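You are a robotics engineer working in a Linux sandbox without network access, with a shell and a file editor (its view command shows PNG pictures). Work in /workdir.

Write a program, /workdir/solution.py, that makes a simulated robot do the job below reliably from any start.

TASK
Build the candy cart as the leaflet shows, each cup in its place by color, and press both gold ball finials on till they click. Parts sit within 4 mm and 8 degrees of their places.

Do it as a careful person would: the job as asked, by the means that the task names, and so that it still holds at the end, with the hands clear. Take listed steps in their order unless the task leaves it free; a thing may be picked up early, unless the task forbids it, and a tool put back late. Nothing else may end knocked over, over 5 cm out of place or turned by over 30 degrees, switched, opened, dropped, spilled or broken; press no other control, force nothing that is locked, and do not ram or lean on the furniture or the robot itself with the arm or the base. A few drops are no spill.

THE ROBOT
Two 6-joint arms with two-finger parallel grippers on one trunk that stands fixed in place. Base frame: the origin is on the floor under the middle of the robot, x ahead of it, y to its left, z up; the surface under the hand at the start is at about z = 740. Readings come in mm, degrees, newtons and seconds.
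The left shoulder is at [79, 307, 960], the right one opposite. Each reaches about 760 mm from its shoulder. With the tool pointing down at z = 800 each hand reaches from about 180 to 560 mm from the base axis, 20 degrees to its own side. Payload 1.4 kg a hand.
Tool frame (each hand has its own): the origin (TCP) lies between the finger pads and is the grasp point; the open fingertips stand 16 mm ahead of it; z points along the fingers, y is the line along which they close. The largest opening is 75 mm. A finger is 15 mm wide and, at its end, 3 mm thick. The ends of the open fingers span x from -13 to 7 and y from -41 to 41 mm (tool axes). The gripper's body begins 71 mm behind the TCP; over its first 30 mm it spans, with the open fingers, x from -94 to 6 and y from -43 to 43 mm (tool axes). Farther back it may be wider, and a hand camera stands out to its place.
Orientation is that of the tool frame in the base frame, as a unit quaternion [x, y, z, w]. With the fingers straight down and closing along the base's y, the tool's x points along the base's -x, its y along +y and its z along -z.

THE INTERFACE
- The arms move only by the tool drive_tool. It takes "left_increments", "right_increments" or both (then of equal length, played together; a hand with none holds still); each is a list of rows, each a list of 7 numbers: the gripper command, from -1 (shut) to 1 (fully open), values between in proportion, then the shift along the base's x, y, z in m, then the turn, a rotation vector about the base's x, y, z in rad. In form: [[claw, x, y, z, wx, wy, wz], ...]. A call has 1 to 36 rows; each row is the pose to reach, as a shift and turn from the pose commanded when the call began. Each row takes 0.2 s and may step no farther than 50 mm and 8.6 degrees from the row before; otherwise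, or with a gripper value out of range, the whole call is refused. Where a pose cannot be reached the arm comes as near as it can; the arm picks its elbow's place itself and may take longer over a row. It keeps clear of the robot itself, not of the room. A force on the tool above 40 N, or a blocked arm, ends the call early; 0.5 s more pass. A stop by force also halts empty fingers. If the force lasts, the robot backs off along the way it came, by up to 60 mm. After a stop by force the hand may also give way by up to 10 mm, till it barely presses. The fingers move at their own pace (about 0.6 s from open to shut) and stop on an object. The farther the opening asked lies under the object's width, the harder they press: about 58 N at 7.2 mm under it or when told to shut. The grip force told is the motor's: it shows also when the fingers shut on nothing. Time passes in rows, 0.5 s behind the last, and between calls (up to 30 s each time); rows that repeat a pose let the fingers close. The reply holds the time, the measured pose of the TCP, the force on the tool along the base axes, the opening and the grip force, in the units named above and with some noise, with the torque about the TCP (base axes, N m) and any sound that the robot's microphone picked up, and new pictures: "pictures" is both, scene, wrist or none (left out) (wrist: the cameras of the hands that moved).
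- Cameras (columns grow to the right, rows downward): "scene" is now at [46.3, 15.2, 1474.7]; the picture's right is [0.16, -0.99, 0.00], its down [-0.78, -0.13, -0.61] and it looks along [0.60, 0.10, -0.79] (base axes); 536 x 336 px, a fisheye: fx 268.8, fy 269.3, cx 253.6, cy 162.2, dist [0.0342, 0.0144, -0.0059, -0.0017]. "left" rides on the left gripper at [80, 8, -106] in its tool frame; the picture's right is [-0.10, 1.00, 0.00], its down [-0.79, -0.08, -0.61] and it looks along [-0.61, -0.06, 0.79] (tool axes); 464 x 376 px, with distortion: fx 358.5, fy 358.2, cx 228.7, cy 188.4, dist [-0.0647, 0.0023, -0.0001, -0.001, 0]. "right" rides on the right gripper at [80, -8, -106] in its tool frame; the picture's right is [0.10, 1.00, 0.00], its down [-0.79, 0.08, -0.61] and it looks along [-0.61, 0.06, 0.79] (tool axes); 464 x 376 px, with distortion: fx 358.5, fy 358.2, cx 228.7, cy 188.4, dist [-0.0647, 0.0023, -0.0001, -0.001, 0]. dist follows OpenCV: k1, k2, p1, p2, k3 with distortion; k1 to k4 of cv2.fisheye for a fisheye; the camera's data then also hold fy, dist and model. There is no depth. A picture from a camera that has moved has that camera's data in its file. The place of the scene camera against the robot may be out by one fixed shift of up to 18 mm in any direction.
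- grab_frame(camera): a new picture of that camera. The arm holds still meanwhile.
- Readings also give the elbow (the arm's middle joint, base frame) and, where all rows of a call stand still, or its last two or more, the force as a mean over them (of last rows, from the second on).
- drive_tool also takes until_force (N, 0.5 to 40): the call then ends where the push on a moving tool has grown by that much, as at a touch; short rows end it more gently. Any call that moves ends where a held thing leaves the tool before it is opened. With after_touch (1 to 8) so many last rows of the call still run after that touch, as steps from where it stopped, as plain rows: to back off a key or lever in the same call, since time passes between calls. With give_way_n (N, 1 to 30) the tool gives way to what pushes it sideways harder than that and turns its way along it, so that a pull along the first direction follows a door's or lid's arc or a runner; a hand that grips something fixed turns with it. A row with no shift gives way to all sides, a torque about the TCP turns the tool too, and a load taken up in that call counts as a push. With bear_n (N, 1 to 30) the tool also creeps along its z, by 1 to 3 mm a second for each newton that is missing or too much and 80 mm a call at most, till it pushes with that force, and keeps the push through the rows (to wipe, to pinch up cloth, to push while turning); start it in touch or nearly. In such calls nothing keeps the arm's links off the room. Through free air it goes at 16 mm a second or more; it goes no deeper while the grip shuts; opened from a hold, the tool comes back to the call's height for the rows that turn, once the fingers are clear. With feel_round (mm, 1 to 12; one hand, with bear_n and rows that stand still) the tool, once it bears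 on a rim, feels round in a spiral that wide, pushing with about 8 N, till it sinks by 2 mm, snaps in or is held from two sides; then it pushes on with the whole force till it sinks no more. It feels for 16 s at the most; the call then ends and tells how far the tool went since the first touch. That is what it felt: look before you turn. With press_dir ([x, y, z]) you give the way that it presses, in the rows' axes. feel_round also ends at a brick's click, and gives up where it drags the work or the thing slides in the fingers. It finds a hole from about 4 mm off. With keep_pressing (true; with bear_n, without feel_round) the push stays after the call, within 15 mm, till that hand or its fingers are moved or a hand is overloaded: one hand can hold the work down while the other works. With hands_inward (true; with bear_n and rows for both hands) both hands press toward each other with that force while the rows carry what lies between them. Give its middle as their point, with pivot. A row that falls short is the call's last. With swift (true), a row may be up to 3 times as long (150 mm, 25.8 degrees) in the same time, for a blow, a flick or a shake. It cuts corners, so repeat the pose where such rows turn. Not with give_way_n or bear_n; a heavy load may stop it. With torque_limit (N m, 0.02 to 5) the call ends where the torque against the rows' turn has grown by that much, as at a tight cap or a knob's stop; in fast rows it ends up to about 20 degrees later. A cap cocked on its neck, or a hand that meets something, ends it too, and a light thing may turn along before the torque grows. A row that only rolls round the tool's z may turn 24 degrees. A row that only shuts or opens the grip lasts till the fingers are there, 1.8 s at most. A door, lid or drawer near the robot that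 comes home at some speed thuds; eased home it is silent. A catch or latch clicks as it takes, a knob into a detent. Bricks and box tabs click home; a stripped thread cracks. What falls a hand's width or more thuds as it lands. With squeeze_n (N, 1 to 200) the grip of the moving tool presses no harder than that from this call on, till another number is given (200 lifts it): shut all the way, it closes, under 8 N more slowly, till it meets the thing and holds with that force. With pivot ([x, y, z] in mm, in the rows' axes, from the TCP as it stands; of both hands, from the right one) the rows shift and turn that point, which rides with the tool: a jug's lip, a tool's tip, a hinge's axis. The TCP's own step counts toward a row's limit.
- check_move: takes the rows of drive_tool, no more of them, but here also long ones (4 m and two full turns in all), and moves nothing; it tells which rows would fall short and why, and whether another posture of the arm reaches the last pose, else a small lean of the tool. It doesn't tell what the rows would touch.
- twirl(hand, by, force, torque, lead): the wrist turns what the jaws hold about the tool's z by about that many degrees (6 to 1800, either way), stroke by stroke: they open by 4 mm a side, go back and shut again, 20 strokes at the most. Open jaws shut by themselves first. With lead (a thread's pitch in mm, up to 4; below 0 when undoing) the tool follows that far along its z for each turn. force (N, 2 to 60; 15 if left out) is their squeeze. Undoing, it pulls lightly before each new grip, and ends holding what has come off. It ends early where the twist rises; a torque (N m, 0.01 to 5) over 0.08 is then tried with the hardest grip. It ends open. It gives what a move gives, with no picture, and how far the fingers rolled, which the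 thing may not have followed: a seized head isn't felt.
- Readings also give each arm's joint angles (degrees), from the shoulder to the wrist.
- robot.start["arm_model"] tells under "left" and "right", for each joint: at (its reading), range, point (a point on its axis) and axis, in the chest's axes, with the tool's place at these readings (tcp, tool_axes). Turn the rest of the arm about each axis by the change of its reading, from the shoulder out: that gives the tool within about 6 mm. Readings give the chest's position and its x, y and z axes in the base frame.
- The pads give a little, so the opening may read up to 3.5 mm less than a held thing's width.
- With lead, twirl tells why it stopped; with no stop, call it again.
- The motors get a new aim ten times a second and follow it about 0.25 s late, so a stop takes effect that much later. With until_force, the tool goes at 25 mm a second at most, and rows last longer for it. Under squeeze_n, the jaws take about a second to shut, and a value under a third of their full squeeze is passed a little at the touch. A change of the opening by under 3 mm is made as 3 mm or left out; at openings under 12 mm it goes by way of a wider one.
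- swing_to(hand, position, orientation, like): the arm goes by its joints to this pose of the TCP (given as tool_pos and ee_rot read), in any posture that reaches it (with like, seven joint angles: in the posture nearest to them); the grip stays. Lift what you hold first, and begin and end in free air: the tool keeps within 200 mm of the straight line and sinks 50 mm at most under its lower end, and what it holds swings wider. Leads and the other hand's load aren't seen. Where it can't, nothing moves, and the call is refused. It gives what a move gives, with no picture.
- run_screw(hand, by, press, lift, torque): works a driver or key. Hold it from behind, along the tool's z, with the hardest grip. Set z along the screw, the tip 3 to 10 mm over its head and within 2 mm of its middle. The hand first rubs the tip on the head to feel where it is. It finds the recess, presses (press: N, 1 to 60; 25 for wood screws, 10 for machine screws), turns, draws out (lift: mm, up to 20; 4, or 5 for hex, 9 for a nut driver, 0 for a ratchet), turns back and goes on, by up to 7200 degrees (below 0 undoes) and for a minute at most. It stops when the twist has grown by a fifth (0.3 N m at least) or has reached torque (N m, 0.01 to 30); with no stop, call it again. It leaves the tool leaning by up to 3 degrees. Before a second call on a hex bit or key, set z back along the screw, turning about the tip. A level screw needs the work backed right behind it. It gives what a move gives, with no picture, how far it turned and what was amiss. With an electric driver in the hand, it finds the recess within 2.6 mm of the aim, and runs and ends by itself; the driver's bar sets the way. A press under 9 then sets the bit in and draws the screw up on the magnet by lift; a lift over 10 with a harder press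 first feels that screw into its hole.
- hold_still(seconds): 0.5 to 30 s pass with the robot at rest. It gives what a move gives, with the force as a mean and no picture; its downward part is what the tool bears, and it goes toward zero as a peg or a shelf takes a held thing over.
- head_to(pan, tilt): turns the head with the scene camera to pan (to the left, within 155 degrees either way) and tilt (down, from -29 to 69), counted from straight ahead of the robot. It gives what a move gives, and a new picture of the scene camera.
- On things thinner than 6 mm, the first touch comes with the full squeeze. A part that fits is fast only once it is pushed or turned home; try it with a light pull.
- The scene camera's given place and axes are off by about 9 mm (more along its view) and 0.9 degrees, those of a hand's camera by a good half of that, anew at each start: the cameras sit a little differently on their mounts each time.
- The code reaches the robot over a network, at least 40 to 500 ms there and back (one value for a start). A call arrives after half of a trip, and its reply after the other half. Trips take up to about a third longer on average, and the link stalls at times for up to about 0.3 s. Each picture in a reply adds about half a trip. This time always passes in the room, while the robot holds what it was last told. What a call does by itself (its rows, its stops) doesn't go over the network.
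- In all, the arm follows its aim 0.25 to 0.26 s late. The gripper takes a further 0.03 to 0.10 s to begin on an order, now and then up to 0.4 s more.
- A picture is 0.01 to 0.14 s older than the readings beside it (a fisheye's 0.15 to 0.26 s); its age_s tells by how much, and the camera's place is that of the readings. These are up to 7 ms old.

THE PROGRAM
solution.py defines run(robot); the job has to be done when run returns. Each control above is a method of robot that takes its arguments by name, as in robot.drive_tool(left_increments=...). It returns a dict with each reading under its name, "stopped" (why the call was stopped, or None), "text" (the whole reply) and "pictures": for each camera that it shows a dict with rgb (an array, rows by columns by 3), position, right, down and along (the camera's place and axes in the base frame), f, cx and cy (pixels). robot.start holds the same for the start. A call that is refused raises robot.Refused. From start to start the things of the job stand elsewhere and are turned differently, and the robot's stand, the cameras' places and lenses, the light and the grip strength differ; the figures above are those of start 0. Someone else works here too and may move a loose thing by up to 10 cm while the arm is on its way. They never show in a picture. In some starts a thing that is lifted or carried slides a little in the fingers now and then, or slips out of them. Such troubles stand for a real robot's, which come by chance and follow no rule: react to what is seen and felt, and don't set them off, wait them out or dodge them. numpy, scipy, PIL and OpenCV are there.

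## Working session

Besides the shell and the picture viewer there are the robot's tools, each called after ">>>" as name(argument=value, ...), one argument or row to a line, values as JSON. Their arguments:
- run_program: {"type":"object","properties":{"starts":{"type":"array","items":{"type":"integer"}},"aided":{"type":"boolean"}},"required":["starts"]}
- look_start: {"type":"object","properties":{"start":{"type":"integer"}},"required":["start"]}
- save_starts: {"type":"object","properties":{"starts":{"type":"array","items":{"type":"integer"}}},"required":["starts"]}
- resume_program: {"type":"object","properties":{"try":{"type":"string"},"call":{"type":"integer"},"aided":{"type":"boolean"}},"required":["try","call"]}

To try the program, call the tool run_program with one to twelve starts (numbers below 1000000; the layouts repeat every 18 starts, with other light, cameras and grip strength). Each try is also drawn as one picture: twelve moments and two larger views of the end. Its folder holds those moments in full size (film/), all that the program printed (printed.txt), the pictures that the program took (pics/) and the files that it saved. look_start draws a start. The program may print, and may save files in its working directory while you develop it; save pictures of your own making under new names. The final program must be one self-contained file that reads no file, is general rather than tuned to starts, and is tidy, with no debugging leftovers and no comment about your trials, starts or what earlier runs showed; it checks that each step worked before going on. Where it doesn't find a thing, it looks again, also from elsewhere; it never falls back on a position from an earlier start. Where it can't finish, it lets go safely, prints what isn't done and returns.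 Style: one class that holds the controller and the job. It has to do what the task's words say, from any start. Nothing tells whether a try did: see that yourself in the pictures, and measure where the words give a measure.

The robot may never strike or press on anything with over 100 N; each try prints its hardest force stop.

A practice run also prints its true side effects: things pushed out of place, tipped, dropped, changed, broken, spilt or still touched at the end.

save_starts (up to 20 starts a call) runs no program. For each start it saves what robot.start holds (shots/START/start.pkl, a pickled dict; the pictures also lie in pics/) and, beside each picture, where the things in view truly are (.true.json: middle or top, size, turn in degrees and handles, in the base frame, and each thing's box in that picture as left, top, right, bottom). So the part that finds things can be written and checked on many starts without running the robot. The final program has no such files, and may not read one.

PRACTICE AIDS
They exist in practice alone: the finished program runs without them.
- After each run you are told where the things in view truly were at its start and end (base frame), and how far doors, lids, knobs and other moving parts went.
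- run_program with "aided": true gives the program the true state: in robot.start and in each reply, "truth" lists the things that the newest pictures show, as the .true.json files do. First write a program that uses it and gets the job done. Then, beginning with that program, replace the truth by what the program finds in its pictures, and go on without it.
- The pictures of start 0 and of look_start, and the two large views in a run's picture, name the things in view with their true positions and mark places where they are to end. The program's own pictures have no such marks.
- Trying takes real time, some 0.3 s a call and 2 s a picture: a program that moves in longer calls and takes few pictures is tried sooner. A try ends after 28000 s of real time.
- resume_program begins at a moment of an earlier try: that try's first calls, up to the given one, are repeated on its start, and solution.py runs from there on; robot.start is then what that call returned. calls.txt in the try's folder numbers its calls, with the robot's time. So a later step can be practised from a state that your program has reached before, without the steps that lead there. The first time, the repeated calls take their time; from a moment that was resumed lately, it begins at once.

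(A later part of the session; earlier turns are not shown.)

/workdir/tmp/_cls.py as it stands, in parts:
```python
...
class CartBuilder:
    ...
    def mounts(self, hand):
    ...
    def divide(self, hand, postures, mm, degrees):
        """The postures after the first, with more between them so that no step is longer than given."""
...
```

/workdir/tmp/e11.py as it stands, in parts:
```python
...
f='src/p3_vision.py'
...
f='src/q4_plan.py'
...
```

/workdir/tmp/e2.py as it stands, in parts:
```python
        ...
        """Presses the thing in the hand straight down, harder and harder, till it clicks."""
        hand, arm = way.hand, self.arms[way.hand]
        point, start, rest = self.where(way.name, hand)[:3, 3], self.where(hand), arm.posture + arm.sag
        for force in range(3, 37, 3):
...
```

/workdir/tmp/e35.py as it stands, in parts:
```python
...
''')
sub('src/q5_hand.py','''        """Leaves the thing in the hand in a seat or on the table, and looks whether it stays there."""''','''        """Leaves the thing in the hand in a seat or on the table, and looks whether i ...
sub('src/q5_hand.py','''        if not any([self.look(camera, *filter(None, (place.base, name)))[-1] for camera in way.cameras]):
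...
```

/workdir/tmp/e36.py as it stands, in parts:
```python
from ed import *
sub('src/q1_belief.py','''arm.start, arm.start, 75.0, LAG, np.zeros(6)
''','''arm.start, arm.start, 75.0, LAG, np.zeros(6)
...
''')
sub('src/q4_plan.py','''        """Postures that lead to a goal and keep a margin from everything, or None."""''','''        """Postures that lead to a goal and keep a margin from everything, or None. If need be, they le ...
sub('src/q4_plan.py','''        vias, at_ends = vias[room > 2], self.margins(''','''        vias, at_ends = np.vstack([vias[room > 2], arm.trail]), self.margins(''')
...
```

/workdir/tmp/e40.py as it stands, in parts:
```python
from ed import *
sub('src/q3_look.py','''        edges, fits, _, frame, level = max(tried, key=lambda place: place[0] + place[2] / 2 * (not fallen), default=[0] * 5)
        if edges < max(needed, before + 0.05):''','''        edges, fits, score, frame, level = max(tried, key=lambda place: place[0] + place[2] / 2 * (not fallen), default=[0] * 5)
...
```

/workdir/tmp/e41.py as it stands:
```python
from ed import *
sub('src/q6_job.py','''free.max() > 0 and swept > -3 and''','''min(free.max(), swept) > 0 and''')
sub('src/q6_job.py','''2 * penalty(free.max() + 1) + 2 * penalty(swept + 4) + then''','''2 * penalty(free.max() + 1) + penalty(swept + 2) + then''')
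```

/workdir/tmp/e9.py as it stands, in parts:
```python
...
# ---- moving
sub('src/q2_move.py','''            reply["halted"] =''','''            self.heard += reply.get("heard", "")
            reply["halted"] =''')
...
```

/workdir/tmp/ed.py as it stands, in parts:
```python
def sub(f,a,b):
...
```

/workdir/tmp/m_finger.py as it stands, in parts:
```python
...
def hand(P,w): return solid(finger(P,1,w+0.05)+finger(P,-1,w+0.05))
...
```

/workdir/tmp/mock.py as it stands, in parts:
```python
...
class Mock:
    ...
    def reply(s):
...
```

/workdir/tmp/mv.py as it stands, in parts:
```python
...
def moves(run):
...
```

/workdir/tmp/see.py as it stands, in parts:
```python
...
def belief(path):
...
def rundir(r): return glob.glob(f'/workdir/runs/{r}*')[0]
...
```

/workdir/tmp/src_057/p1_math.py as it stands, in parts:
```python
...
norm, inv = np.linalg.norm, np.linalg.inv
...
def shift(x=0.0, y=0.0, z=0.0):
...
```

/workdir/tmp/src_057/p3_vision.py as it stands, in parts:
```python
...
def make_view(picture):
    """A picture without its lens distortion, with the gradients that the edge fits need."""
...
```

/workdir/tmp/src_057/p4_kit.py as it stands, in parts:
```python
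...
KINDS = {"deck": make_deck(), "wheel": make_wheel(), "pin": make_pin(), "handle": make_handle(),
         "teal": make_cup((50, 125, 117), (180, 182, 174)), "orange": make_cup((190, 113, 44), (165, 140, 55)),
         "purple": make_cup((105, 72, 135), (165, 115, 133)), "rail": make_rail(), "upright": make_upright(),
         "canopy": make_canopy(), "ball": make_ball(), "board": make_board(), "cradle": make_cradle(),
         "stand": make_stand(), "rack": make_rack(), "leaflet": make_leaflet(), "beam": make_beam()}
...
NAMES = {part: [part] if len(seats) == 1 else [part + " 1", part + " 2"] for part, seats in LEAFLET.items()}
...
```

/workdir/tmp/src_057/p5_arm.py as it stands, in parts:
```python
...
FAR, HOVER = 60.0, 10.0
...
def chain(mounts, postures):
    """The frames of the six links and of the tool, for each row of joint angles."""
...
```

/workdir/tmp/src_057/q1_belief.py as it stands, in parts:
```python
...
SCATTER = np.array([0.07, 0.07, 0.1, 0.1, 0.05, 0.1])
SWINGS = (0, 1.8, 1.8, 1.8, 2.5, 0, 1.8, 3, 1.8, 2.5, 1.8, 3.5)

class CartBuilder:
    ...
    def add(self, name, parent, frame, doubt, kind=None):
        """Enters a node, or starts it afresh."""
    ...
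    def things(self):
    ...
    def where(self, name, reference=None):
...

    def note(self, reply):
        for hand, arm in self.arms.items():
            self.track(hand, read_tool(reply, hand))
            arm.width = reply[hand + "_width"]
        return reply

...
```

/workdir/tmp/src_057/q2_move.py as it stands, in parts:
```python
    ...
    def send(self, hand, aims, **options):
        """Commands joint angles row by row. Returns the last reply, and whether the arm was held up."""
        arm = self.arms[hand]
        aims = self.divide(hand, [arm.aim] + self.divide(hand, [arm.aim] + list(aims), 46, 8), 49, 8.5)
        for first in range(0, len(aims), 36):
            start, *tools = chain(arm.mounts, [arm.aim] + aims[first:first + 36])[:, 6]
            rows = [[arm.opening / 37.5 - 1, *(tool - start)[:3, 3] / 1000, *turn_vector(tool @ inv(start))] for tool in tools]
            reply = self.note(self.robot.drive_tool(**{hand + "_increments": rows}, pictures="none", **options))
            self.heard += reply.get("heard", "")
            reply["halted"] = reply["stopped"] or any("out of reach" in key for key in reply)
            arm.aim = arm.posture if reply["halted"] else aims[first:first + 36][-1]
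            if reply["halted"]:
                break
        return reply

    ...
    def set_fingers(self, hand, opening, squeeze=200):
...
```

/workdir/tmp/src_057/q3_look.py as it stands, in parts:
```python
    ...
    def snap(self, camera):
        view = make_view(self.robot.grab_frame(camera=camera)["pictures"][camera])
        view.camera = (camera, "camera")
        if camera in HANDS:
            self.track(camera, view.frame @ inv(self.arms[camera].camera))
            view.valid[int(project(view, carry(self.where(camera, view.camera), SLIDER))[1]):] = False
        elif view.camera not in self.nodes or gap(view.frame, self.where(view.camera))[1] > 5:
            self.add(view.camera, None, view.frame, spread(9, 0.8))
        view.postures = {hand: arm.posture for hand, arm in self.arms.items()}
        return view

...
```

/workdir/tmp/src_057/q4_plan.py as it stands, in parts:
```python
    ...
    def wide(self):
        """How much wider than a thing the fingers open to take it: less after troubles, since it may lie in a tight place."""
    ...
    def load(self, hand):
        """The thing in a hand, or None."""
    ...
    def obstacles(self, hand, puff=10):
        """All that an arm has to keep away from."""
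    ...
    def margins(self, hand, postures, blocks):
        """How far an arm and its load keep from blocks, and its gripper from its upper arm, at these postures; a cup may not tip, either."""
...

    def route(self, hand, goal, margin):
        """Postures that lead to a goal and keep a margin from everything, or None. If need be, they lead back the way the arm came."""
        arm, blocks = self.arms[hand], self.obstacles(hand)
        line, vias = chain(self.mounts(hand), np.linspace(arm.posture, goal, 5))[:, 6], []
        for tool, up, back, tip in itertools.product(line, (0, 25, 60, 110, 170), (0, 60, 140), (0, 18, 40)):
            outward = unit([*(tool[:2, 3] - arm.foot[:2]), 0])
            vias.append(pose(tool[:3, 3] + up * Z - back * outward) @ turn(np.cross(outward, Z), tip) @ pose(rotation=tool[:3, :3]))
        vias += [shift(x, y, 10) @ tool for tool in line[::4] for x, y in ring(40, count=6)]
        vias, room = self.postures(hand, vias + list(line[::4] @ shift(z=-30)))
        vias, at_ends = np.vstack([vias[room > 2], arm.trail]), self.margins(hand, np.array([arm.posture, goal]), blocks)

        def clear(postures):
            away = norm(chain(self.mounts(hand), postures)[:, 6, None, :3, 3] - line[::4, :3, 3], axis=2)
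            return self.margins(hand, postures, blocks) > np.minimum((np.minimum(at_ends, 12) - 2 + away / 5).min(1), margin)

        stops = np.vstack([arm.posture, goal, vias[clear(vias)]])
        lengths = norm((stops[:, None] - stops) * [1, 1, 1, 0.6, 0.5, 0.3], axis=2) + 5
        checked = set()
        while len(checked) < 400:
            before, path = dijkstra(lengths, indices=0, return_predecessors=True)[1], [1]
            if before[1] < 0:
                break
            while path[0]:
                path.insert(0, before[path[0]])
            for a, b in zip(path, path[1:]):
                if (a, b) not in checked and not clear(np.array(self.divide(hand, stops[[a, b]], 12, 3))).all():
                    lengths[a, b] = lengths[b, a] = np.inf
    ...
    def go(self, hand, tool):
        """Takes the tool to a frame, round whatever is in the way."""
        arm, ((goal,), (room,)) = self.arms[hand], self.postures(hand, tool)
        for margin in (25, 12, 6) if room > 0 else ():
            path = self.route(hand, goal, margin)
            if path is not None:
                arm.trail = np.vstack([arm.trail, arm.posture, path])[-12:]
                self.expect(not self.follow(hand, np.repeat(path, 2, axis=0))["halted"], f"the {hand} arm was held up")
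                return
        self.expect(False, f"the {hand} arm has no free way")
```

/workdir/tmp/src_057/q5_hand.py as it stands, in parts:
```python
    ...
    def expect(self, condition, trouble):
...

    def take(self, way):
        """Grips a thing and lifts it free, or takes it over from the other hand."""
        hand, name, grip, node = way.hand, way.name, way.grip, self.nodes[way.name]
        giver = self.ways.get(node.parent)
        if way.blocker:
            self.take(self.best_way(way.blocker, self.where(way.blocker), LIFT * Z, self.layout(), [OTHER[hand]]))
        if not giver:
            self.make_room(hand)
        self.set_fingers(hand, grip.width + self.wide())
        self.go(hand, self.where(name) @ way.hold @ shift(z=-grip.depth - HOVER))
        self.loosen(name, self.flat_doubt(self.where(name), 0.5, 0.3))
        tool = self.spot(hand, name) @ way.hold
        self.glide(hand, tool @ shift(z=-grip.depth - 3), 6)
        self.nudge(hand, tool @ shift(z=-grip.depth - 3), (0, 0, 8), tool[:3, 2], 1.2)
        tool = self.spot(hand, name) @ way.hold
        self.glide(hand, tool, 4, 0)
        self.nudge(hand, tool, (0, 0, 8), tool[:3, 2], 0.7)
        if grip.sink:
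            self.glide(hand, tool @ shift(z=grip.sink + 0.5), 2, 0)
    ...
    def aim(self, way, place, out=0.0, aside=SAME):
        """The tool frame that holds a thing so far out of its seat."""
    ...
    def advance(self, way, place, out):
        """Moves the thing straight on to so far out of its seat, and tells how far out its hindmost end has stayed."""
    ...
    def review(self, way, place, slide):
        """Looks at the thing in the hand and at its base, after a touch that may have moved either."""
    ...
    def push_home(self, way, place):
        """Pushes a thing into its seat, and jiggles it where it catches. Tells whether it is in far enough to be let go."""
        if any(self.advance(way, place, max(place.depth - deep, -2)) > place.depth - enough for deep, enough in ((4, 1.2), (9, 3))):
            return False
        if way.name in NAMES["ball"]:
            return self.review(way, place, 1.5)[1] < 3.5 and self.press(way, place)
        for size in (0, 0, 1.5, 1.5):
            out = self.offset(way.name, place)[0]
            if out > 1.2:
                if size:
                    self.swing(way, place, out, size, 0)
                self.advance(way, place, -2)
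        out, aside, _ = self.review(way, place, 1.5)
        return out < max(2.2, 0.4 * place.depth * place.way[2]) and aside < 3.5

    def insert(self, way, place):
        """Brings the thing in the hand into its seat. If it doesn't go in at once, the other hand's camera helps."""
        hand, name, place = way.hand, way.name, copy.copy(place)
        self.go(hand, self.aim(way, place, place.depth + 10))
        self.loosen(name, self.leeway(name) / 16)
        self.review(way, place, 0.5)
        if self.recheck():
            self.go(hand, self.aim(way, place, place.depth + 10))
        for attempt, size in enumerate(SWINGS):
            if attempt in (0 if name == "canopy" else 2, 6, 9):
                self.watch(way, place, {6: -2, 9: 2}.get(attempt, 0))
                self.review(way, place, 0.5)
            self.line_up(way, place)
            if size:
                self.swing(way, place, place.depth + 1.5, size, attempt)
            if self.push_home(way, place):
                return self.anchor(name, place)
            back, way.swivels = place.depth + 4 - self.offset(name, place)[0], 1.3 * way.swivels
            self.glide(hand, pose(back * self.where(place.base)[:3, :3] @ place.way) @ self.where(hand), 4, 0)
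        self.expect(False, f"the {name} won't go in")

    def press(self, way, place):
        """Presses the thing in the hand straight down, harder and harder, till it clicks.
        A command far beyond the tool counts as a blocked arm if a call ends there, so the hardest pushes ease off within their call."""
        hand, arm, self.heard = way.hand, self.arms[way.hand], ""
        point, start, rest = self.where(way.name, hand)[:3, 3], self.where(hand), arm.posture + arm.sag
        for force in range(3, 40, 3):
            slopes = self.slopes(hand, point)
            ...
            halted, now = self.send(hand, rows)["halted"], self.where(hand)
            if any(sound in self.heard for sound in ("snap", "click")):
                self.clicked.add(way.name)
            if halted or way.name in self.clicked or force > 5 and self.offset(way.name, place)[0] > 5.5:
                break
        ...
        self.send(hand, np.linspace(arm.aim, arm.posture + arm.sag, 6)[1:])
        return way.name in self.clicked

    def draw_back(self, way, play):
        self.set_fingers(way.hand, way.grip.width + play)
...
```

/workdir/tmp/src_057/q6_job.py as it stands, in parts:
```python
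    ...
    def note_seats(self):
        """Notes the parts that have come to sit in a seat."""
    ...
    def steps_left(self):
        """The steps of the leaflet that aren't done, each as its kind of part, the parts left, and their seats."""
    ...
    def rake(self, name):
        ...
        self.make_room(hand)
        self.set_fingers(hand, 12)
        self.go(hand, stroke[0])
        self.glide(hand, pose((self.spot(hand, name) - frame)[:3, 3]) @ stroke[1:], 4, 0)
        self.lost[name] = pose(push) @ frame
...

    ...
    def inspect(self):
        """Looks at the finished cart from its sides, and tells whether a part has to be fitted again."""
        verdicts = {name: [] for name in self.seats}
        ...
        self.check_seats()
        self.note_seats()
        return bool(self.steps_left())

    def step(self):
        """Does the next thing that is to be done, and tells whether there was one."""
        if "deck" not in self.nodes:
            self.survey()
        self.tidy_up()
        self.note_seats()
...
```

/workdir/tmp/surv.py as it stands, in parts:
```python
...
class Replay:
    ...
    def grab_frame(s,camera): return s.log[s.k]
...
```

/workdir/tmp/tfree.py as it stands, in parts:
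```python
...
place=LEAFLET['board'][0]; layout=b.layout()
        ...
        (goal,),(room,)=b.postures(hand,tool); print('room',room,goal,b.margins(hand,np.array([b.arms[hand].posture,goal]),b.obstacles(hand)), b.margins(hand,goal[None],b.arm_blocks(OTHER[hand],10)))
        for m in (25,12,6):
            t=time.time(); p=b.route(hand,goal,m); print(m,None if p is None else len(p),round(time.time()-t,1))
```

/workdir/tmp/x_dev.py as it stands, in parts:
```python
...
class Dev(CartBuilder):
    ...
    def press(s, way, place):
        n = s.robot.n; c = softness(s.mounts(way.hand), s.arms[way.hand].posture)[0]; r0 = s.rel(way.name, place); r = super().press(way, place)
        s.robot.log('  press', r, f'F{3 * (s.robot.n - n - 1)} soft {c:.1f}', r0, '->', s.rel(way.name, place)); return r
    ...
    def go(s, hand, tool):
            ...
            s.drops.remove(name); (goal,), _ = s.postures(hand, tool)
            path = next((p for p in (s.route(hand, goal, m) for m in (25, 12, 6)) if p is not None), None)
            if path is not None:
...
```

```bash
cd /workdir/tmp; export OMP_NUM_THREADS=1; cat > e42.py <<'EOF'
from ed import *
sub('src/q4_plan.py','''    def route(self, hand, goal, margin):
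        """Postures that lead to a goal and keep a margin from everything, or None. If need be, they lead back the way the arm came."""''',
'''    def route(self, hand, goal, margin, slope, patience):
        """Postures that lead to a goal and keep a margin from everything, or None. From tight ends the margin grows with a slope.
        If need be, they lead back the way the arm came."""''')
sub('src/q4_plan.py','''- 2 + away / 5)''','''- 2 + slope * away)''')
sub('src/q4_plan.py','''while len(checked) < 400:''','''while len(checked) < patience:''')
EOF
python3 e42.py; cat > troute.py <<'EOF'
from see import *
import time
run=sys.argv[1]; d=rundir(run); M=[]
with open(d+'/moves.pkl','rb') as f:
    try:
        while True: M.append(pickle.load(f))
    except EOFError: pass
ns=sorted(int(f.split('post')[-1][:-4]) for f in glob.glob(d+'/post*.pkl'))
for m in M:
    if m['who'] in('go<take','go<insert','go<go') :
        prev=[n for n in ns if n<m['n']]
        if not prev or m['n']-prev[-1]>4: continue
        b=belief(f'{d}/post{prev[-1]}.pkl'); hand=m['hand']; arm=b.arms[hand]
        if norm(arm.posture-m['q0'])>3: continue
        goal=m['path'][-1]; blocks=b.obstacles(hand); ends=chain(b.mounts(hand),np.array([arm.posture,goal]))[:,6,:3,3]; out=[]
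        for slope in (0.2,0.4,0.6):
            t=time.time(); p=b.route(hand,goal,25,slope,400); t=time.time()-t
            if p is None: out.append(f'{slope}: None {t:.1f}s'.ljust(34)); continue
            fine=np.array(b.divide(hand,np.vstack([arm.posture,p]),4,1)); mg=b.margins(hand,fine,blocks); away=norm(chain(b.mounts(hand),fine)[:,6,None,:3,3]-ends,axis=2).min(1)
            out.append(f'{slope}: n{len(p)} len{len(fine)} min>20:{mg[away>20].min(initial=99):.0f} {t:.1f}s'.ljust(34))
        print(m['n'],hand[0],str(m['load']).ljust(9),b.margins(hand,np.array([arm.posture,goal]),blocks).round(0),*out)
EOF
python3 troute.py 046_start117 > o1.txt & python3 troute.py 055_start130 > o2.txt; wait; cat o1.txt o2.txt
```

```text
45 l deck      [ 4. 26.] 0.2: n2 len96 min>20:22 0.3s       0.4: n2 len96 min>20:22 0.2s       0.6: n2 len96 min>20:22 0.2s      
53 l None      [16. 14.] 0.2: n2 len202 min>20:18 0.1s      0.4: n2 len201 min>20:20 0.2s      0.6: n2 len196 min>20:24 0.3s     
65 l wheel 2   [14.  3.] 0.2: n2 len117 min>20:15 0.5s      0.4: n2 len124 min>20:18 0.5s      0.6: n3 len123 min>20:17 0.7s     
84 r None      [43. 60.] 0.2: n1 len121 min>20:49 0.0s      0.4: n1 len121 min>20:49 0.0s      0.6: n1 len121 min>20:49 0.0s     
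113 r None      [60. 43.] 0.2: n1 len126 min>20:48 0.0s      0.4: n1 len126 min>20:48 0.0s      0.6: n1 len126 min>20:48 0.0s     
115 l None      [13. 12.] 0.2: n2 len111 min>20:14 0.1s      0.4: n2 len111 min>20:20 0.1s      0.6: n3 len126 min>20:28 0.3s     
127 l wheel 1   [11.  3.] 0.2: n3 len170 min>20:13 1.3s      0.4: n3 len170 min>20:13 1.0s      0.6: None 2.6s                    
147 l None      [ 9. 41.] 0.2: n2 len181 min>20:15 0.1s      0.4: n2 len165 min>20:28 0.1s      0.6: n2 len165 min>20:28 0.1s     
149 r None      [44. 21.] 0.2: n1 len122 min>20:23 0.0s      0.4: n1 len122 min>20:23 0.0s      0.6: n2 len132 min>20:26 0.1s     
165 r pin 1     [25. 10.] 0.2: n2 len53 min>20:17 0.1s       0.4: n2 len54 min>20:27 0.1s       0.6: n2 len54 min>20:27 0.1s      
218 r None      [11. 42.] 0.2: n2 len140 min>20:23 0.2s      0.4: n2 len140 min>20:23 0.2s      0.6: n2 len140 min>20:23 0.2s     
220 l None      [ 44. -57.] 0.2: n1 len120 min>20:-48 0.1s     0.4: n2 len122 min>20:-44 0.2s     0.6: n2 len149 min>20:-38 0.8s    
233 l pin 1     [9. 4.] 0.2: n3 len254 min>20:12 1.0s      0.4: n4 len258 min>20:15 1.2s      0.6: n4 len269 min>20:18 1.3s     
259 l None      [ 8. 41.] 0.2: n1 len142 min>20:21 0.0s      0.4: n1 len142 min>20:21 0.0s      0.6: n1 len142 min>20:21 0.0s     
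261 r None      [41. 12.] 0.2: n1 len151 min>20:16 0.0s      0.4: n2 len153 min>20:27 0.1s      0.6: n2 len153 min>20:27 0.1s     
272 r pin 2     [8. 1.] 0.2: n3 len65 min>20:7 0.4s        0.4: n2 len76 min>20:14 0.5s       0.6: n4 len66 min>20:16 0.6s      
300 r None      [ 9. 14.] 0.2: n3 len80 min>20:21 0.5s       0.4: n3 len80 min>20:21 0.4s       0.6: n3 len82 min>20:27 0.6s      
314 r handle    [16.  7.] 0.2: n3 len99 min>20:12 1.1s       0.4: n3 len101 min>20:16 1.0s      0.6: n4 len111 min>20:26 1.5s     
342 r None      [14.  9.] 0.2: n3 len119 min>20:16 0.2s      0.4: n3 len119 min>20:19 0.2s      0.6: n3 len120 min>20:20 0.3s     
354 r teal      [24. 11.] 0.2: n2 len67 min>20:17 0.2s       0.4: n2 len67 min>20:26 0.2s       0.6: n2 len67 min>20:26 0.2s      
374 r None      [12. 13.] 0.2: n2 len94 min>20:17 0.1s       0.4: n3 len99 min>20:19 0.3s       0.6: n3 len99 min>20:25 0.3s      
386 r orange    [24. 11.] 0.2: n3 len101 min>20:23 0.5s      0.4: n2 len120 min>20:22 0.7s      0.6: n3 len110 min>20:25 0.7s     
398 r None      [10. 12.] 0.2: n3 len48 min>20:15 0.2s       0.4: n3 len50 min>20:16 0.2s       0.6: n3 len53 min>20:28 0.1s      
412 r purple    [21. 11.] 0.2: n3 len72 min>20:23 0.5s       0.4: n3 len72 min>20:23 0.4s       0.6: n3 len72 min>20:25 0.4s      
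439 r None      [ 9. 42.] 0.2: n1 len145 min>20:13 0.0s      0.4: n2 len175 min>20:19 0.1s      0.6: n2 len151 min>20:30 0.1s     
441 l None      [39. 10.] 0.2: n1 len100 min>20:18 0.0s      0.4: n2 len108 min>20:21 0.1s      0.6: n2 len106 min>20:30 0.1s     
452 l rail 1    [11. 10.] 0.2: n3 len115 min>20:14 0.3s      0.4: None 2.2s                     0.6: None 2.3s                    
468 l None      [10.  7.] 0.2: n3 len118 min>20:13 0.2s      0.4: n3 len131 min>20:16 0.4s      0.6: n3 len116 min>20:18 0.5s     
479 l rail 2    [ 6. 10.] 0.2: n3 len148 min>20:15 0.8s      0.4: None 2.6s                     0.6: None 2.4s                    
494 l None      [ 7. 16.] 0.2: n2 len119 min>20:14 0.2s      0.4: n3 len129 min>20:19 0.4s      0.6: n3 len114 min>20:22 0.6s     
508 l upright 2 [15. 10.] 0.2: n2 len110 min>20:14 0.1s      0.4: n2 len141 min>20:23 0.2s      0.6: n2 len141 min>20:23 0.2s     
537 l None      [22. 24.] 0.2: n2 len83 min>20:18 0.1s       0.4: n2 len116 min>20:21 0.1s      0.6: n3 len90 min>20:30 0.3s      
548 l upright 1 [13. 10.] 0.2: n2 len91 min>20:18 0.3s       0.4: n3 len104 min>20:26 0.5s      0.6: n3 len104 min>20:26 0.5s     
568 l None      [24. 41.] 0.2: n2 len165 min>20:16 0.1s      0.4: n2 len161 min>20:20 0.1s      0.6: n2 len142 min>20:38 0.1s     
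570 r None      [41. 10.] 0.2: n1 len124 min>20:19 0.0s      0.4: n1 len124 min>20:19 0.0s      0.6: n2 len129 min>20:30 0.1s     
580 r canopy    [18.  9.] 0.2: n3 len116 min>20:16 0.7s      0.4: n3 len138 min>20:26 0.7s      0.6: n3 len138 min>20:26 0.7s     
583 l None      [41. 60.] 0.2: n1 len153 min>20:46 0.0s      0.4: n1 len153 min>20:46 0.0s      0.6: n1 len153 min>20:46 0.0s     
630 l None      [60. 42.] 0.2: n1 len153 min>20:47 0.0s      0.4: n1 len153 min>20:47 0.0s      0.6: n1 len153 min>20:47 0.0s     
632 r None      [14. 15.] 0.2: n2 len118 min>20:20 0.1s      0.4: n2 len113 min>20:26 0.1s      0.6: n2 len113 min>20:26 0.1s     
656 r None      [43. 60.] 0.2: n1 len59 min>20:50 0.0s       0.4: n1 len59 min>20:50 0.0s       0.6: n1 len59 min>20:50 0.0s      
678 r ball 2    [27. 10.] 0.2: n2 len130 min>20:15 0.3s      0.4: n2 len160 min>20:23 0.3s      0.6: n2 len160 min>20:23 0.4s     
701 r None      [13. 13.] 0.2: n2 len127 min>20:17 0.3s      0.4: n3 len119 min>20:21 0.5s      0.6: n3 len128 min>20:26 0.6s     
712 r ball 1    [28. 10.] 0.2: n2 len121 min>20:18 0.3s      0.4: n2 len133 min>20:24 0.4s      0.6: n2 len133 min>20:24 0.4s     
735 r None      [14. 14.] 0.2: n2 len105 min>20:19 0.1s      0.4: n2 len105 min>20:19 0.1s      0.6: n3 len115 min>20:24 0.4s     
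744 r board     [17. 10.] 0.2: n2 len142 min>20:15 0.2s      0.4: n2 len142 min>20:23 0.2s      0.6: n2 len142 min>20:23 0.2s     
775 r None      [ 5. 43.] 0.2: n2 len150 min>20:10 0.1s      0.4: n2 len170 min>20:14 0.1s      0.6: n2 len153 min>20:24 0.3s     
777 l None      [40. 60.] 0.2: n1 len154 min>20:46 0.0s      0.4: n1 len154 min>20:46 0.0s      0.6: n1 len154 min>20:46 0.0s     
779 l None      [60. 41.] 0.2: n1 len155 min>20:46 0.0s      0.4: n1 len155 min>20:46 0.0s      0.6: n1 len155 min>20:46 0.0s     
781 r None      [42. 60.] 0.2: n1 len141 min>20:48 0.0s      0.4: n1 len141 min>20:48 0.0s      0.6: n1 len141 min>20:48 0.0s     
783 l None      [43. 41.] 0.2: n1 len1 min>20:99 0.0s        0.4: n1 len1 min>20:99 0.0s        0.6: n1 len1 min>20:99 0.0s       
784 r None      [60. 43.] 0.2: n1 len141 min>20:49 0.0s      0.4: n1 len141 min>20:49 0.0s      0.6: n1 len141 min>20:49 0.0s     
785 l None      [43. 41.] 0.2: n1 len1 min>20:99 0.0s        0.4: n1 len1 min>20:99 0.0s        0.6: n1 len1 min>20:99 0.0s       
43 l deck      [14. 26.] 0.2: n2 len78 min>20:24 0.1s       0.4: n2 len78 min>20:24 0.1s       0.6: n2 len78 min>20:24 0.1s      
51 l None      [22. 14.] 0.2: n2 len52 min>20:21 0.1s       0.4: n2 len52 min>20:21 0.1s       0.6: n2 len58 min>20:23 0.1s      
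61 l wheel 1   [13.  3.] 0.2: n3 len112 min>20:12 0.2s      0.4: n3 len112 min>20:22 0.3s      0.6: n3 len112 min>20:22 0.2s     
79 l None      [11. 12.] 0.2: n2 len76 min>20:16 0.1s       0.4: n2 len76 min>20:18 0.1s       0.6: n3 len83 min>20:23 0.2s      
88 l wheel 2   [11.  3.] 0.2: n3 len152 min>20:14 1.2s      0.4: n3 len152 min>20:14 0.9s      0.6: n4 len140 min>20:17 1.4s     
107 l None      [ 9. 10.] 0.2: n3 len149 min>20:15 0.3s      0.4: n3 len150 min>20:17 0.4s      0.6: n4 len167 min>20:23 0.5s     
116 l pin 1     [10.  5.] 0.2: n3 len248 min>20:12 1.6s      0.4: n3 len269 min>20:18 1.9s      0.6: None 3.2s                    
132 l None      [11. 45.] 0.2: n1 len97 min>20:27 0.0s       0.4: n1 len97 min>20:27 0.0s       0.6: n1 len97 min>20:27 0.0s      
134 r None      [45. 10.] 0.2: n2 len169 min>20:16 0.1s      0.4: n2 len201 min>20:20 0.2s      0.6: n2 len180 min>20:22 0.7s     
145 r pin 2     [10.  4.] 0.2: n2 len144 min>20:12 0.2s      0.4: n3 len151 min>20:20 0.3s      0.6: n3 len146 min>20:19 0.3s     
264 l None      [24. 60.] 0.2: n1 len75 min>20:25 0.0s       0.4: n1 len75 min>20:25 0.0s       0.6: n2 len77 min>20:26 0.1s      
360 l None      [22. 60.] 0.2: n2 len82 min>20:21 0.1s       0.4: n2 len83 min>20:23 0.1s       0.6: n2 len97 min>20:24 0.1s      
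438 r None      [10. 42.] 0.2: n1 len159 min>20:27 0.0s      0.4: n1 len159 min>20:27 0.0s      0.6: n1 len159 min>20:27 0.0s     
440 l None      [ 60. -32.] 0.2: n2 len122 min>20:-26 0.2s     0.4: n3 len151 min>20:-23 1.3s     0.6: n3 len142 min>20:-12 1.6s    
450 l deck      [16. 26.] 0.2: n2 len137 min>20:18 0.1s      0.4: n2 len137 min>20:26 0.2s      0.6: n2 len137 min>20:26 0.2s     
458 l None      [18. 14.] 0.2: n2 len72 min>20:22 0.2s       0.4: n2 len64 min>20:27 0.2s       0.6: n2 len64 min>20:27 0.2s      
467 l handle    [19.  8.] 0.2: n2 len67 min>20:13 0.4s       0.4: n3 len82 min>20:22 0.6s       0.6: n3 len82 min>20:22 0.5s      
486 l None      [13. 46.] 0.2: n1 len128 min>20:19 0.0s      0.4: n2 len130 min>20:21 0.1s      0.6: n2 len133 min>20:34 0.1s     
488 r None      [40. 10.] 0.2: n1 len101 min>20:18 0.0s      0.4: n1 len101 min>20:18 0.0s      0.6: n2 len107 min>20:22 0.1s     
500 r teal      [26. 11.] 0.2: n2 len93 min>20:16 0.2s       0.4: n2 len93 min>20:22 0.2s       0.6: n2 len93 min>20:22 0.2s      
513 r None      [ 9. 13.] 0.2: n2 len117 min>20:14 0.1s      0.4: n2 len145 min>20:20 0.3s      0.6: n3 len120 min>20:29 0.4s     
526 r orange    [23. 11.] 0.2: n3 len140 min>20:15 0.9s      0.4: n3 len156 min>20:19 1.6s      0.6: None 1.6s                    
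539 r None      [10. 15.] 0.2: n2 len52 min>20:22 0.1s       0.4: n2 len52 min>20:22 0.1s       0.6: n3 len54 min>20:24 0.2s      
556 r purple    [22. 11.] 0.2: n3 len74 min>20:16 0.5s       0.4: None 1.0s                     0.6: None 1.0s                    
567 r None      [ 9. 42.] 0.2: n1 len173 min>20:13 0.0s      0.4: n2 len176 min>20:25 0.1s      0.6: n2 len176 min>20:25 0.1s     
569 l None      [46.  9.] 0.2: n1 len90 min>20:23 0.0s       0.4: n1 len90 min>20:23 0.0s       0.6: n1 len90 min>20:23 0.0s      
579 l rail 2    [ 8. 10.] 0.2: n3 len128 min>20:12 1.1s      0.4: None 2.5s                     0.6: None 2.3s                    
592 l None      [11. 11.] 0.2: n2 len92 min>20:14 0.2s       0.4: n2 len104 min>20:19 0.2s      0.6: n2 len124 min>20:22 0.3s     
603 l rail 1    [12. 10.] 0.2: n4 len84 min>20:14 0.6s       0.4: None 2.2s                     0.6: None 2.2s                    
616 l None      [12. 13.] 0.2: n2 len92 min>20:18 0.1s       0.4: n2 len92 min>20:18 0.1s       0.6: n2 len102 min>20:23 0.2s     
627 l upright 2 [ 4. 10.] 0.2: n4 len167 min>20:10 1.3s      0.4: n4 len175 min>20:20 1.4s      0.6: n3 len190 min>20:23 1.2s     
682 r None      [60. 42.] 0.2: n1 len128 min>20:47 0.0s      0.4: n1 len128 min>20:47 0.0s      0.6: n1 len128 min>20:47 0.0s     
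684 l None      [11. 12.] 0.2: n2 len87 min>20:20 0.1s       0.4: n3 len88 min>20:20 0.2s       0.6: n3 len99 min>20:28 0.3s      
694 l upright 1 [14. 10.] 0.2: n2 len71 min>20:16 0.1s       0.4: n2 len72 min>20:17 0.2s       0.6: n2 len79 min>20:29 0.2s      
718 l None      [24. 46.] 0.2: n2 len118 min>20:19 0.1s      0.4: n2 len131 min>20:22 0.1s      0.6: n2 len119 min>20:30 0.2s     
720 r None      [42. 25.] 0.2: n1 len151 min>20:30 0.0s      0.4: n1 len151 min>20:30 0.0s      0.6: n1 len151 min>20:30 0.1s     
729 r canopy    [18.  9.] 0.2: n2 len131 min>20:24 0.3s      0.4: n2 len131 min>20:24 0.3s      0.6: n3 len134 min>20:27 0.7s     
732 l None      [46. 60.] 0.2: n1 len109 min>20:49 0.0s      0.4: n1 len109 min>20:49 0.0s      0.6: n1 len109 min>20:49 0.0s     
762 l None      [60. 46.] 0.2: n1 len110 min>20:48 0.0s      0.4: n1 len110 min>20:48 0.0s      0.6: n1 len110 min>20:48 0.0s     
764 r None      [10. 12.] 0.2: n2 len148 min>20:16 0.3s      0.4: n3 len145 min>20:21 0.4s      0.6: n3 len167 min>20:23 0.7s     
776 r ball 2    [27. 10.] 0.2: n2 len123 min>20:15 0.2s      0.4: n2 len133 min>20:21 0.4s      0.6: n2 len133 min>20:21 0.4s     
803 r None      [ 9. 42.] 0.2: n2 len149 min>20:16 0.1s      0.4: n2 len166 min>20:18 0.1s      0.6: n2 len144 min>20:30 0.2s     
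805 l None      [ 47. -28.] 0.2: None 4.8s                     0.4: None 4.6s                     0.6: None 4.2s                    
816 l ball 1    [18. 10.] 0.2: n2 len150 min>20:22 0.3s      0.4: n2 len150 min>20:22 0.3s      0.6: n2 len160 min>20:25 0.5s     
837 l None      [13. 46.] 0.2: n2 len111 min>20:33 0.1s      0.4: n2 len111 min>20:33 0.1s      0.6: n2 len111 min>20:33 0.1s     
839 r None      [40. 14.] 0.2: n1 len153 min>20:21 0.0s      0.4: n1 len153 min>20:21 0.0s      0.6: n2 len163 min>20:28 0.1s     
847 r board     [14. 29.] 0.2: n1 len7 min>20:99 0.0s        0.4: n1 len7 min>20:99 0.0s        0.6: n1 len7 min>20:99 0.0s       
860 r None      [42. 60.] 0.2: n1 len96 min>20:45 0.0s       0.4: n1 len96 min>20:45 0.0s       0.6: n1 len96 min>20:45 0.0s      
904 r board     [24. 60.] 0.2: n1 len191 min>20:28 0.0s      0.4: n1 len191 min>20:28 0.0s      0.6: n1 len191 min>20:28 0.0s     
907 l None      [45. 13.] 0.2: n1 len148 min>20:19 0.0s      0.4: n2 len159 min>20:27 0.1s      0.6: n2 len159 min>20:27 0.1s     
926 r None      [10. 42.] 0.2: n1 len101 min>20:28 0.0s      0.4: n1 len101 min>20:28 0.0s      0.6: n1 len101 min>20:28 0.0s     
927 l board     [ 3. 10.] 0.2: n1 len55 min>20:14 0.0s       0.4: n2 len58 min>20:16 0.1s       0.6: n2 len59 min>20:16 0.1s      
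944 l None      [ 6. 60.] 0.2: n2 len50 min>20:22 0.1s       0.4: n2 len50 min>20:22 0.1s       0.6: n2 len50 min>20:22 0.1s      
946 l None      [60. 46.] 0.2: n1 len127 min>20:50 0.0s      0.4: n1 len127 min>20:50 0.0s      0.6: n1 len127 min>20:50 0.0s     
948 r None      [42. 41.] 0.2: n1 len169 min>20:46 0.0s      0.4: n1 len169 min>20:46 0.0s      0.6: n1 len169 min>20:46 0.0s     
950 l None      [46. 46.] 0.2: n1 len1 min>20:99 0.0s        0.4: n1 len1 min>20:99 0.0s        0.6: n1 len1 min>20:99 0.0s       
951 r None      [37. 42.] 0.2: n1 len168 min>20:46 0.0s      0.4: n1 len168 min>20:46 0.0s      0.6: n1 len168 min>20:46 0.0s     
952 l None      [46. 46.] 0.2: n1 len1 min>20:99 0.0s        0.4: n1 len1 min>20:99 0.0s        0.6: n1 len1 min>20:99 0.0s       
```

```bash
cd /workdir/tmp; export OMP_NUM_THREADS=1; cat > e43.py <<'EOF'
from ed import *
sub('src/q4_plan.py','''        for margin in (25, 12, 6) if room > 0 else ():
            path = self.route(hand, goal, margin)
''','''        for terms in ROUTES if room > 0 else ():
            path = self.route(hand, goal, *terms)
''')
sub('src/q4_plan.py','''                return
        self.expect(False, f"the {hand} arm has no free way")''','''                return
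        self.mishaps[hand].append(tool)
        self.expect(False, f"the {hand} arm has no free way")''')
sub('src/q1_belief.py','''SWINGS = (''','''ROUTES = ((25, 0.6, 250), (25, 0.35, 250), (25, 0.2, 400), (12, 0.2, 400), (6, 0.2, 1500))
SWINGS = (''')
# sounds
sub('src/q2_move.py','''            self.heard += reply.get("heard", "")
''','')
sub('src/q1_belief.py','''    def note(self, reply):
''','''    def note(self, reply):
        self.heard += reply.get("heard", "")
''')
sub('src/q3_look.py','''        view = make_view(self.robot.grab_frame(camera=camera)["pictures"][camera])
''','''        reply = self.robot.grab_frame(camera=camera)
        self.heard += reply.get("heard", "")
        view = make_view(reply["pictures"][camera])
''')
sub('src/q5_hand.py','''        if any(self.advance(way, place, max(place.depth - deep, -2)) > place.depth - enough for deep, enough in ((4, 1.2), (9, 3))):
            return False
        if way.name in NAMES["ball"]:
            return self.review(way, place, 1.5)[1] < 3.5 and self.press(way, place)
''','''        if any(self.advance(way, place, max(place.depth - deep, -2)) > place.depth - enough for deep, enough in ((4, 1.2), (9, 3))):
            return self.is_fast(way.name)
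        if way.name in NAMES["ball"]:
            if self.review(way, place, 1.5)[1] < 3.5 and not self.is_fast(way.name):
                self.press(way, place)
            return self.is_fast(way.name)
''')
sub('src/q5_hand.py','''        hand, name, place = way.hand, way.name, copy.copy(place)
        self.go(hand, self.aim(way, place, place.depth + 10))
''','''        hand, name, place, self.heard = way.hand, way.name, copy.copy(place), ""
        self.clicked.discard(name)
        self.go(hand, self.aim(way, place, place.depth + 10))
''')
sub('src/q5_hand.py','''    def press(self, way, place):
        """Presses the thing in the hand straight down, harder and harder, till it clicks.
''','''    def is_fast(self, name):
        """Tells whether the thing that is being fitted is a ball that has clicked."""
        if name in NAMES["ball"] and any(sound in self.heard for sound in ("snap", "click")):
            self.clicked.add(name)
        return name in self.clicked

    def press(self, way, place):
        """Presses the thing in the hand straight down, harder and harder, till it clicks or the hardest push shows that it is home.
''')
sub('src/q5_hand.py','''        hand, arm, self.heard = way.hand, self.arms[way.hand], ""
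''','''        hand, arm = way.hand, self.arms[way.hand]
''')
sub('src/q5_hand.py','''            if any(sound in self.heard for sound in ("snap", "click")):
                self.clicked.add(way.name)
            if halted or way.name in self.clicked or force > 5''','''            if halted or self.is_fast(way.name) or force > 5''')
sub('src/q5_hand.py','''        return way.name in self.clicked

    def draw_back''','''        if force > 30 and not self.is_fast(way.name) and self.review(way, place, 1.5)[0] < 2.5:
            self.clicked.add(way.name)

    def draw_back''')
# fingers open late
sub('src/q5_hand.py','''        self.set_fingers(hand, grip.width + self.wide())
        self.go(hand, self.where(name) @ way.hold @ shift(z=-grip.depth - HOVER))
''','''        self.reach(hand, self.where(name) @ way.hold @ shift(z=-grip.depth - HOVER), grip.width + self.wide())
''')
sub('src/q5_hand.py','''    def take(self, way):
''','''    def reach(self, hand, tool, opening):
        """Takes the empty hand to a frame and an opening. It travels with the narrower of the two openings."""
        if opening < self.arms[hand].opening:
            self.set_fingers(hand, opening)
        self.go(hand, tool)
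        if opening > self.arms[hand].opening:
            self.set_fingers(hand, opening)

    def take(self, way):
''')
sub('src/q6_job.py','''        self.set_fingers(hand, 12)
        self.go(hand, stroke[0])
''','''        self.reach(hand, stroke[0], 12)
''')
sub('src/q6_job.py','''        """Looks at the finished cart from its sides, and tells whether a part has to be fitted again."""''','''        """Looks at the cart from its sides, and notes the parts that have to be fitted again."""''')
sub('src/q6_job.py','''        self.note_seats()
        return bool(self.steps_left())
''','''        self.note_seats()
''')
sub('src/q6_job.py','''        self.note_seats()
        for name in self.things():
            self.nodes[name].kind = KINDS[name.split()[0]]
        if not self.steps_left():
            return self.inspect()
''','''        self.note_seats()
        if not self.steps_left() or self.seats and self.troubles % 4 == 3:
            self.inspect()
        if not self.steps_left():
            return False
        for name in self.things():
            self.nodes[name].kind = KINDS[name.split()[0]]
''')
EOF
python3 e43.py; sed -i 's/for m in (25,12,6):/for m in ROUTES:/; s/b.route(hand,goal,m)/b.route(hand,goal,*m)/' tfree.py; python3 tfree.py; sed -i 's/(s.route(hand, goal, m) for m in (25, 12, 6))/(s.route(hand, goal, *m) for m in ROUTES)/; s/r = super().press(way, place)$/super().press(way, place); r = s.is_fast(way.name)/' x_dev.py; grep -n "def press" -A2 x_dev.py
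```

```text
[505.43 -25.   805.27] 164.56190029712613 [ 385.51 -236.36  758.23]
left 1.8085783784709517 9 [ 385.4  -190.58  826.74] [ 0.   -0.77 -0.64] [ 0.    0.64 -0.77]
room 37.70224512250384 [ 50.52  51.5   75.17   9.85  60.1  -29.25] [40.87  8.19] [60.]
(25, 0.6, 250) None 1.4
(25, 0.35, 250) None 1.4
(25, 0.2, 400) None 2.2
(12, 0.2, 400) None 2.1
(6, 0.2, 1500) 4 4.2
right 1.9684820437712387 9 [ 385.35 -282.26  826.66] [ 0.    0.77 -0.64] [ 0.   -0.64 -0.77]
room 10.377738713154315 [ -16.42   30.04  110.21   56.48   39.12 -107.62] [42.86  8.18] [60.]
(25, 0.6, 250) 1 0.0
(25, 0.35, 250) 1 0.0
(25, 0.2, 400) 1 0.0
(12, 0.2, 400) 1 0.0
(6, 0.2, 1500) 1 0.0
53:    def press(s, way, place):
54-        n = s.robot.n; c = softness(s.mounts(way.hand), s.arms[way.hand].posture)[0]; r0 = s.rel(way.name, place); super().press(way, place); r = s.is_fast(way.name)
55-        s.robot.log('  press', r, f'F{3 * (s.robot.n - n - 1)} soft {c:.1f}', r0, '->', s.rel(way.name, place)); return r
```

```bash
cd /workdir/tmp; export OMP_NUM_THREADS=1; sed -i 's/for m in ROUTES:/for m in ((25,0.6,2000),(25,0.35,2000),(25,0.2,2000),(12,0.2,2000)):/' tfree.py; python3 tfree.py | head -7
```

```text
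[505.43 -25.   805.27] 164.56190029712613 [ 385.51 -236.36  758.23]
left 1.8085783784709517 9 [ 385.4  -190.58  826.74] [ 0.   -0.77 -0.64] [ 0.    0.64 -0.77]
room 37.70224512250384 [ 50.52  51.5   75.17   9.85  60.1  -29.25] [40.87  8.19] [60.]
(25, 0.6, 2000) None 2.8
(25, 0.35, 2000) None 4.1
(25, 0.2, 2000) 5 5.0
(12, 0.2, 2000) 3 3.6
```

```bash
cd /workdir/tmp; export OMP_NUM_THREADS=1; python3 - <<'EOF'
from ed import *
sub('src/q1_belief.py','((25, 0.6, 250), (25, 0.35, 250), (25, 0.2, 400), (12, 0.2, 400), (6, 0.2, 1500))','((25, 0.6, 250), (25, 0.35, 400), (25, 0.2, 2000), (12, 0.2, 2000), (6, 0.2, 2000))')
import pickle,glob,collections
c=collections.Counter()
for f in glob.glob('/workdir/runs/05[56]*/pic*.pkl')+glob.glob('/workdir/runs/04[678]*/pic*.pkl'):
    r=pickle.load(open(f,'rb')); c[tuple(k for k in r if k not in('pictures',))[:40].__repr__()[:200]+repr(r.get('heard','-'))]+=1
for k,v in c.most_common(6): print(v,k)
print([k for k in pickle.load(open(glob.glob('/workdir/shots/*/start.pkl')[0],'rb'))])
EOF
grep -h "heard" ../runs/0[345]*/dbg.txt | cut -d' ' -f3- | cut -c1-100 | sort | uniq -c | sort -rn | head; python3 build.py; python3 tidy.py; diff final_057.py ../solution.py
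```

```text
3332 ('stopped', 'text', 'taken')'-'
['stopped', 'text', 't', 'left_tool_pos', 'left_ee_rot', 'left_ft_force', 'left_wrist_torque', 'left_width', 'left_grip_force', 'left_joint angles', 'left_elbow', 'right_tool_pos', 'right_ee_rot', 'right_ft_force', 'right_wrist_torque', 'right_width', 'right_grip_force', 'right_joint angles', 'right_elbow', 'chest position', 'chest axes', 'head pan, tilt', 'pictures', 'arm_model']
    113 None {'heard': 'snap'} []
      7 None {'heard': 'thud'} ['heard: thud']
      1 stopped in row 9 (left hand): the held thing left the tool; the commanded pose is now the measured o
      1 stopped in row 8 (right hand): the held thing left the tool; the commanded pose is now the measured 
      1 stopped in row 10 (right hand): the held thing left the tool; the commanded pose is now the measured
      1 None {'heard': 'thud, thud, thud, thud'} ['heard: thud, thud, thud, thud']
      1 None {'heard': 'thud, thud'} ['heard: thud, thud']
2335 lines
unused ['__init__']
attrs never read []
classes ['CartBuilder']
long []
io ['.load(hand)', '.load(hand):']
comments ['# A face is (outlines, colour): the first outline runs anticlockwise, the others are holes', "# A body is (mesh, frame), with the frame given in the camera's axes.", 'cup.mesh.patches[-1] = cup.mesh.patches[-2]  # the candy has no sharp edge against the wal', 'cup.mesh.colours[1:33] *= 2  # the wall stands out from what lies in the shade of the hand']
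1032a1033
> ROUTES = ((25, 0.6, 250), (25, 0.35, 400), (25, 0.2, 2000), (12, 0.2, 2000), (6, 0.2, 2000))
1137a1139
>         self.heard += reply.get("heard", "")
1168d1169
<             self.heard += reply.get("heard", "")
1244c1245,1247
<         view = make_view(self.robot.grab_frame(camera=camera)["pictures"][camera])
---
>         reply = self.robot.grab_frame(camera=camera)
>         self.heard += reply.get("heard", "")
>         view = make_view(reply["pictures"][camera])
1787,1788c1790,1792
<     def route(self, hand, goal, margin):
<         """Postures that lead to a goal and keep a margin from everything, or None. If need be, they lead back the way the arm came."""
---
>     def route(self, hand, goal, margin, slope, patience):
>         """Postures that lead to a goal and keep a margin from everything, or None. From tight ends the margin grows with a slope.
>         If need be, they lead back the way the arm came."""
1800c1804
<             return self.margins(hand, postures, blocks) > np.minimum((np.minimum(at_ends, 12) - 2 + away / 5).min(1), margin)
---
>             return self.margins(hand, postures, blocks) > np.minimum((np.minimum(at_ends, 12) - 2 + slope * away).min(1), margin)
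1805c1809
<         while len(checked) < 400:
---
>         while len(checked) < patience:
1822,1823c1826,1827
<         for margin in (25, 12, 6) if room > 0 else ():
<             path = self.route(hand, goal, margin)
---
>         for terms in ROUTES if room > 0 else ():
>             path = self.route(hand, goal, *terms)
1827a1832
>         self.mishaps[hand].append(tool)
1843a1849,1856
>     def reach(self, hand, tool, opening):
>         """Takes the empty hand to a frame and an opening. It travels with the narrower of the two openings."""
>         if opening < self.arms[hand].opening:
>             self.set_fingers(hand, opening)
>         self.go(hand, tool)
>         if opening > self.arms[hand].opening:
>             self.set_fingers(hand, opening)
> 
1852,1853c1865
<         self.set_fingers(hand, grip.width + self.wide())
<         self.go(hand, self.where(name) @ way.hold @ shift(z=-grip.depth - HOVER))
---
>         self.reach(hand, self.where(name) @ way.hold @ shift(z=-grip.depth - HOVER), grip.width + self.wide())
1996c2008
<             return False
---
>             return self.is_fast(way.name)
1998c2010,2012
<             return self.review(way, place, 1.5)[1] < 3.5 and self.press(way, place)
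---
>             if self.review(way, place, 1.5)[1] < 3.5 and not self.is_fast(way.name):
>                 self.press(way, place)
>             return self.is_fast(way.name)
2010c2024,2025
<         hand, name, place = way.hand, way.name, copy.copy(place)
---
>         hand, name, place, self.heard = way.hand, way.name, copy.copy(place), ""
>         self.clicked.discard(name)
2028a2044,2049
>     def is_fast(self, name):
>         """Tells whether the thing that is being fitted is a ball that has clicked."""
>         if name in NAMES["ball"] and any(sound in self.heard for sound in ("snap", "click")):
>             self.clicked.add(name)
>         return name in self.clicked
> 
2030c2051
<         """Presses the thing in the hand straight down, harder and harder, till it clicks.
---
>         """Presses the thing in the hand straight down, harder and harder, till it clicks or the hardest push shows that it is home.
2032c2053
<         hand, arm, self.heard = way.hand, self.arms[way.hand], ""
---
>         hand, arm = way.hand, self.arms[way.hand]
2041,2043c2062
<             if any(sound in self.heard for sound in ("snap", "click")):
<                 self.clicked.add(way.name)
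<             if halted or way.name in self.clicked or force > 5 and self.offset(way.name, place)[0] > 5.5:
---
>             if halted or self.is_fast(way.name) or force > 5 and self.offset(way.name, place)[0] > 5.5:
2048c2067,2068
<         return way.name in self.clicked
---
>         if force > 30 and not self.is_fast(way.name) and self.review(way, place, 1.5)[0] < 2.5:
>             self.clicked.add(way.name)
2181,2182c2201
<         self.set_fingers(hand, 12)
<         self.go(hand, stroke[0])
---
>         self.reach(hand, stroke[0], 12)
2260c2279
<         """Looks at the finished cart from its sides, and tells whether a part has to be fitted again."""
---
>         """Looks at the cart from its sides, and notes the parts that have to be fitted again."""
2273d2291
<         return bool(self.steps_left())
2280a2299,2302
>         if not self.steps_left() or self.seats and self.troubles % 4 == 3:
>             self.inspect()
>         if not self.steps_left():
>             return False
2283,2284d2304
<         if not self.steps_left():
<             return self.inspect()
```

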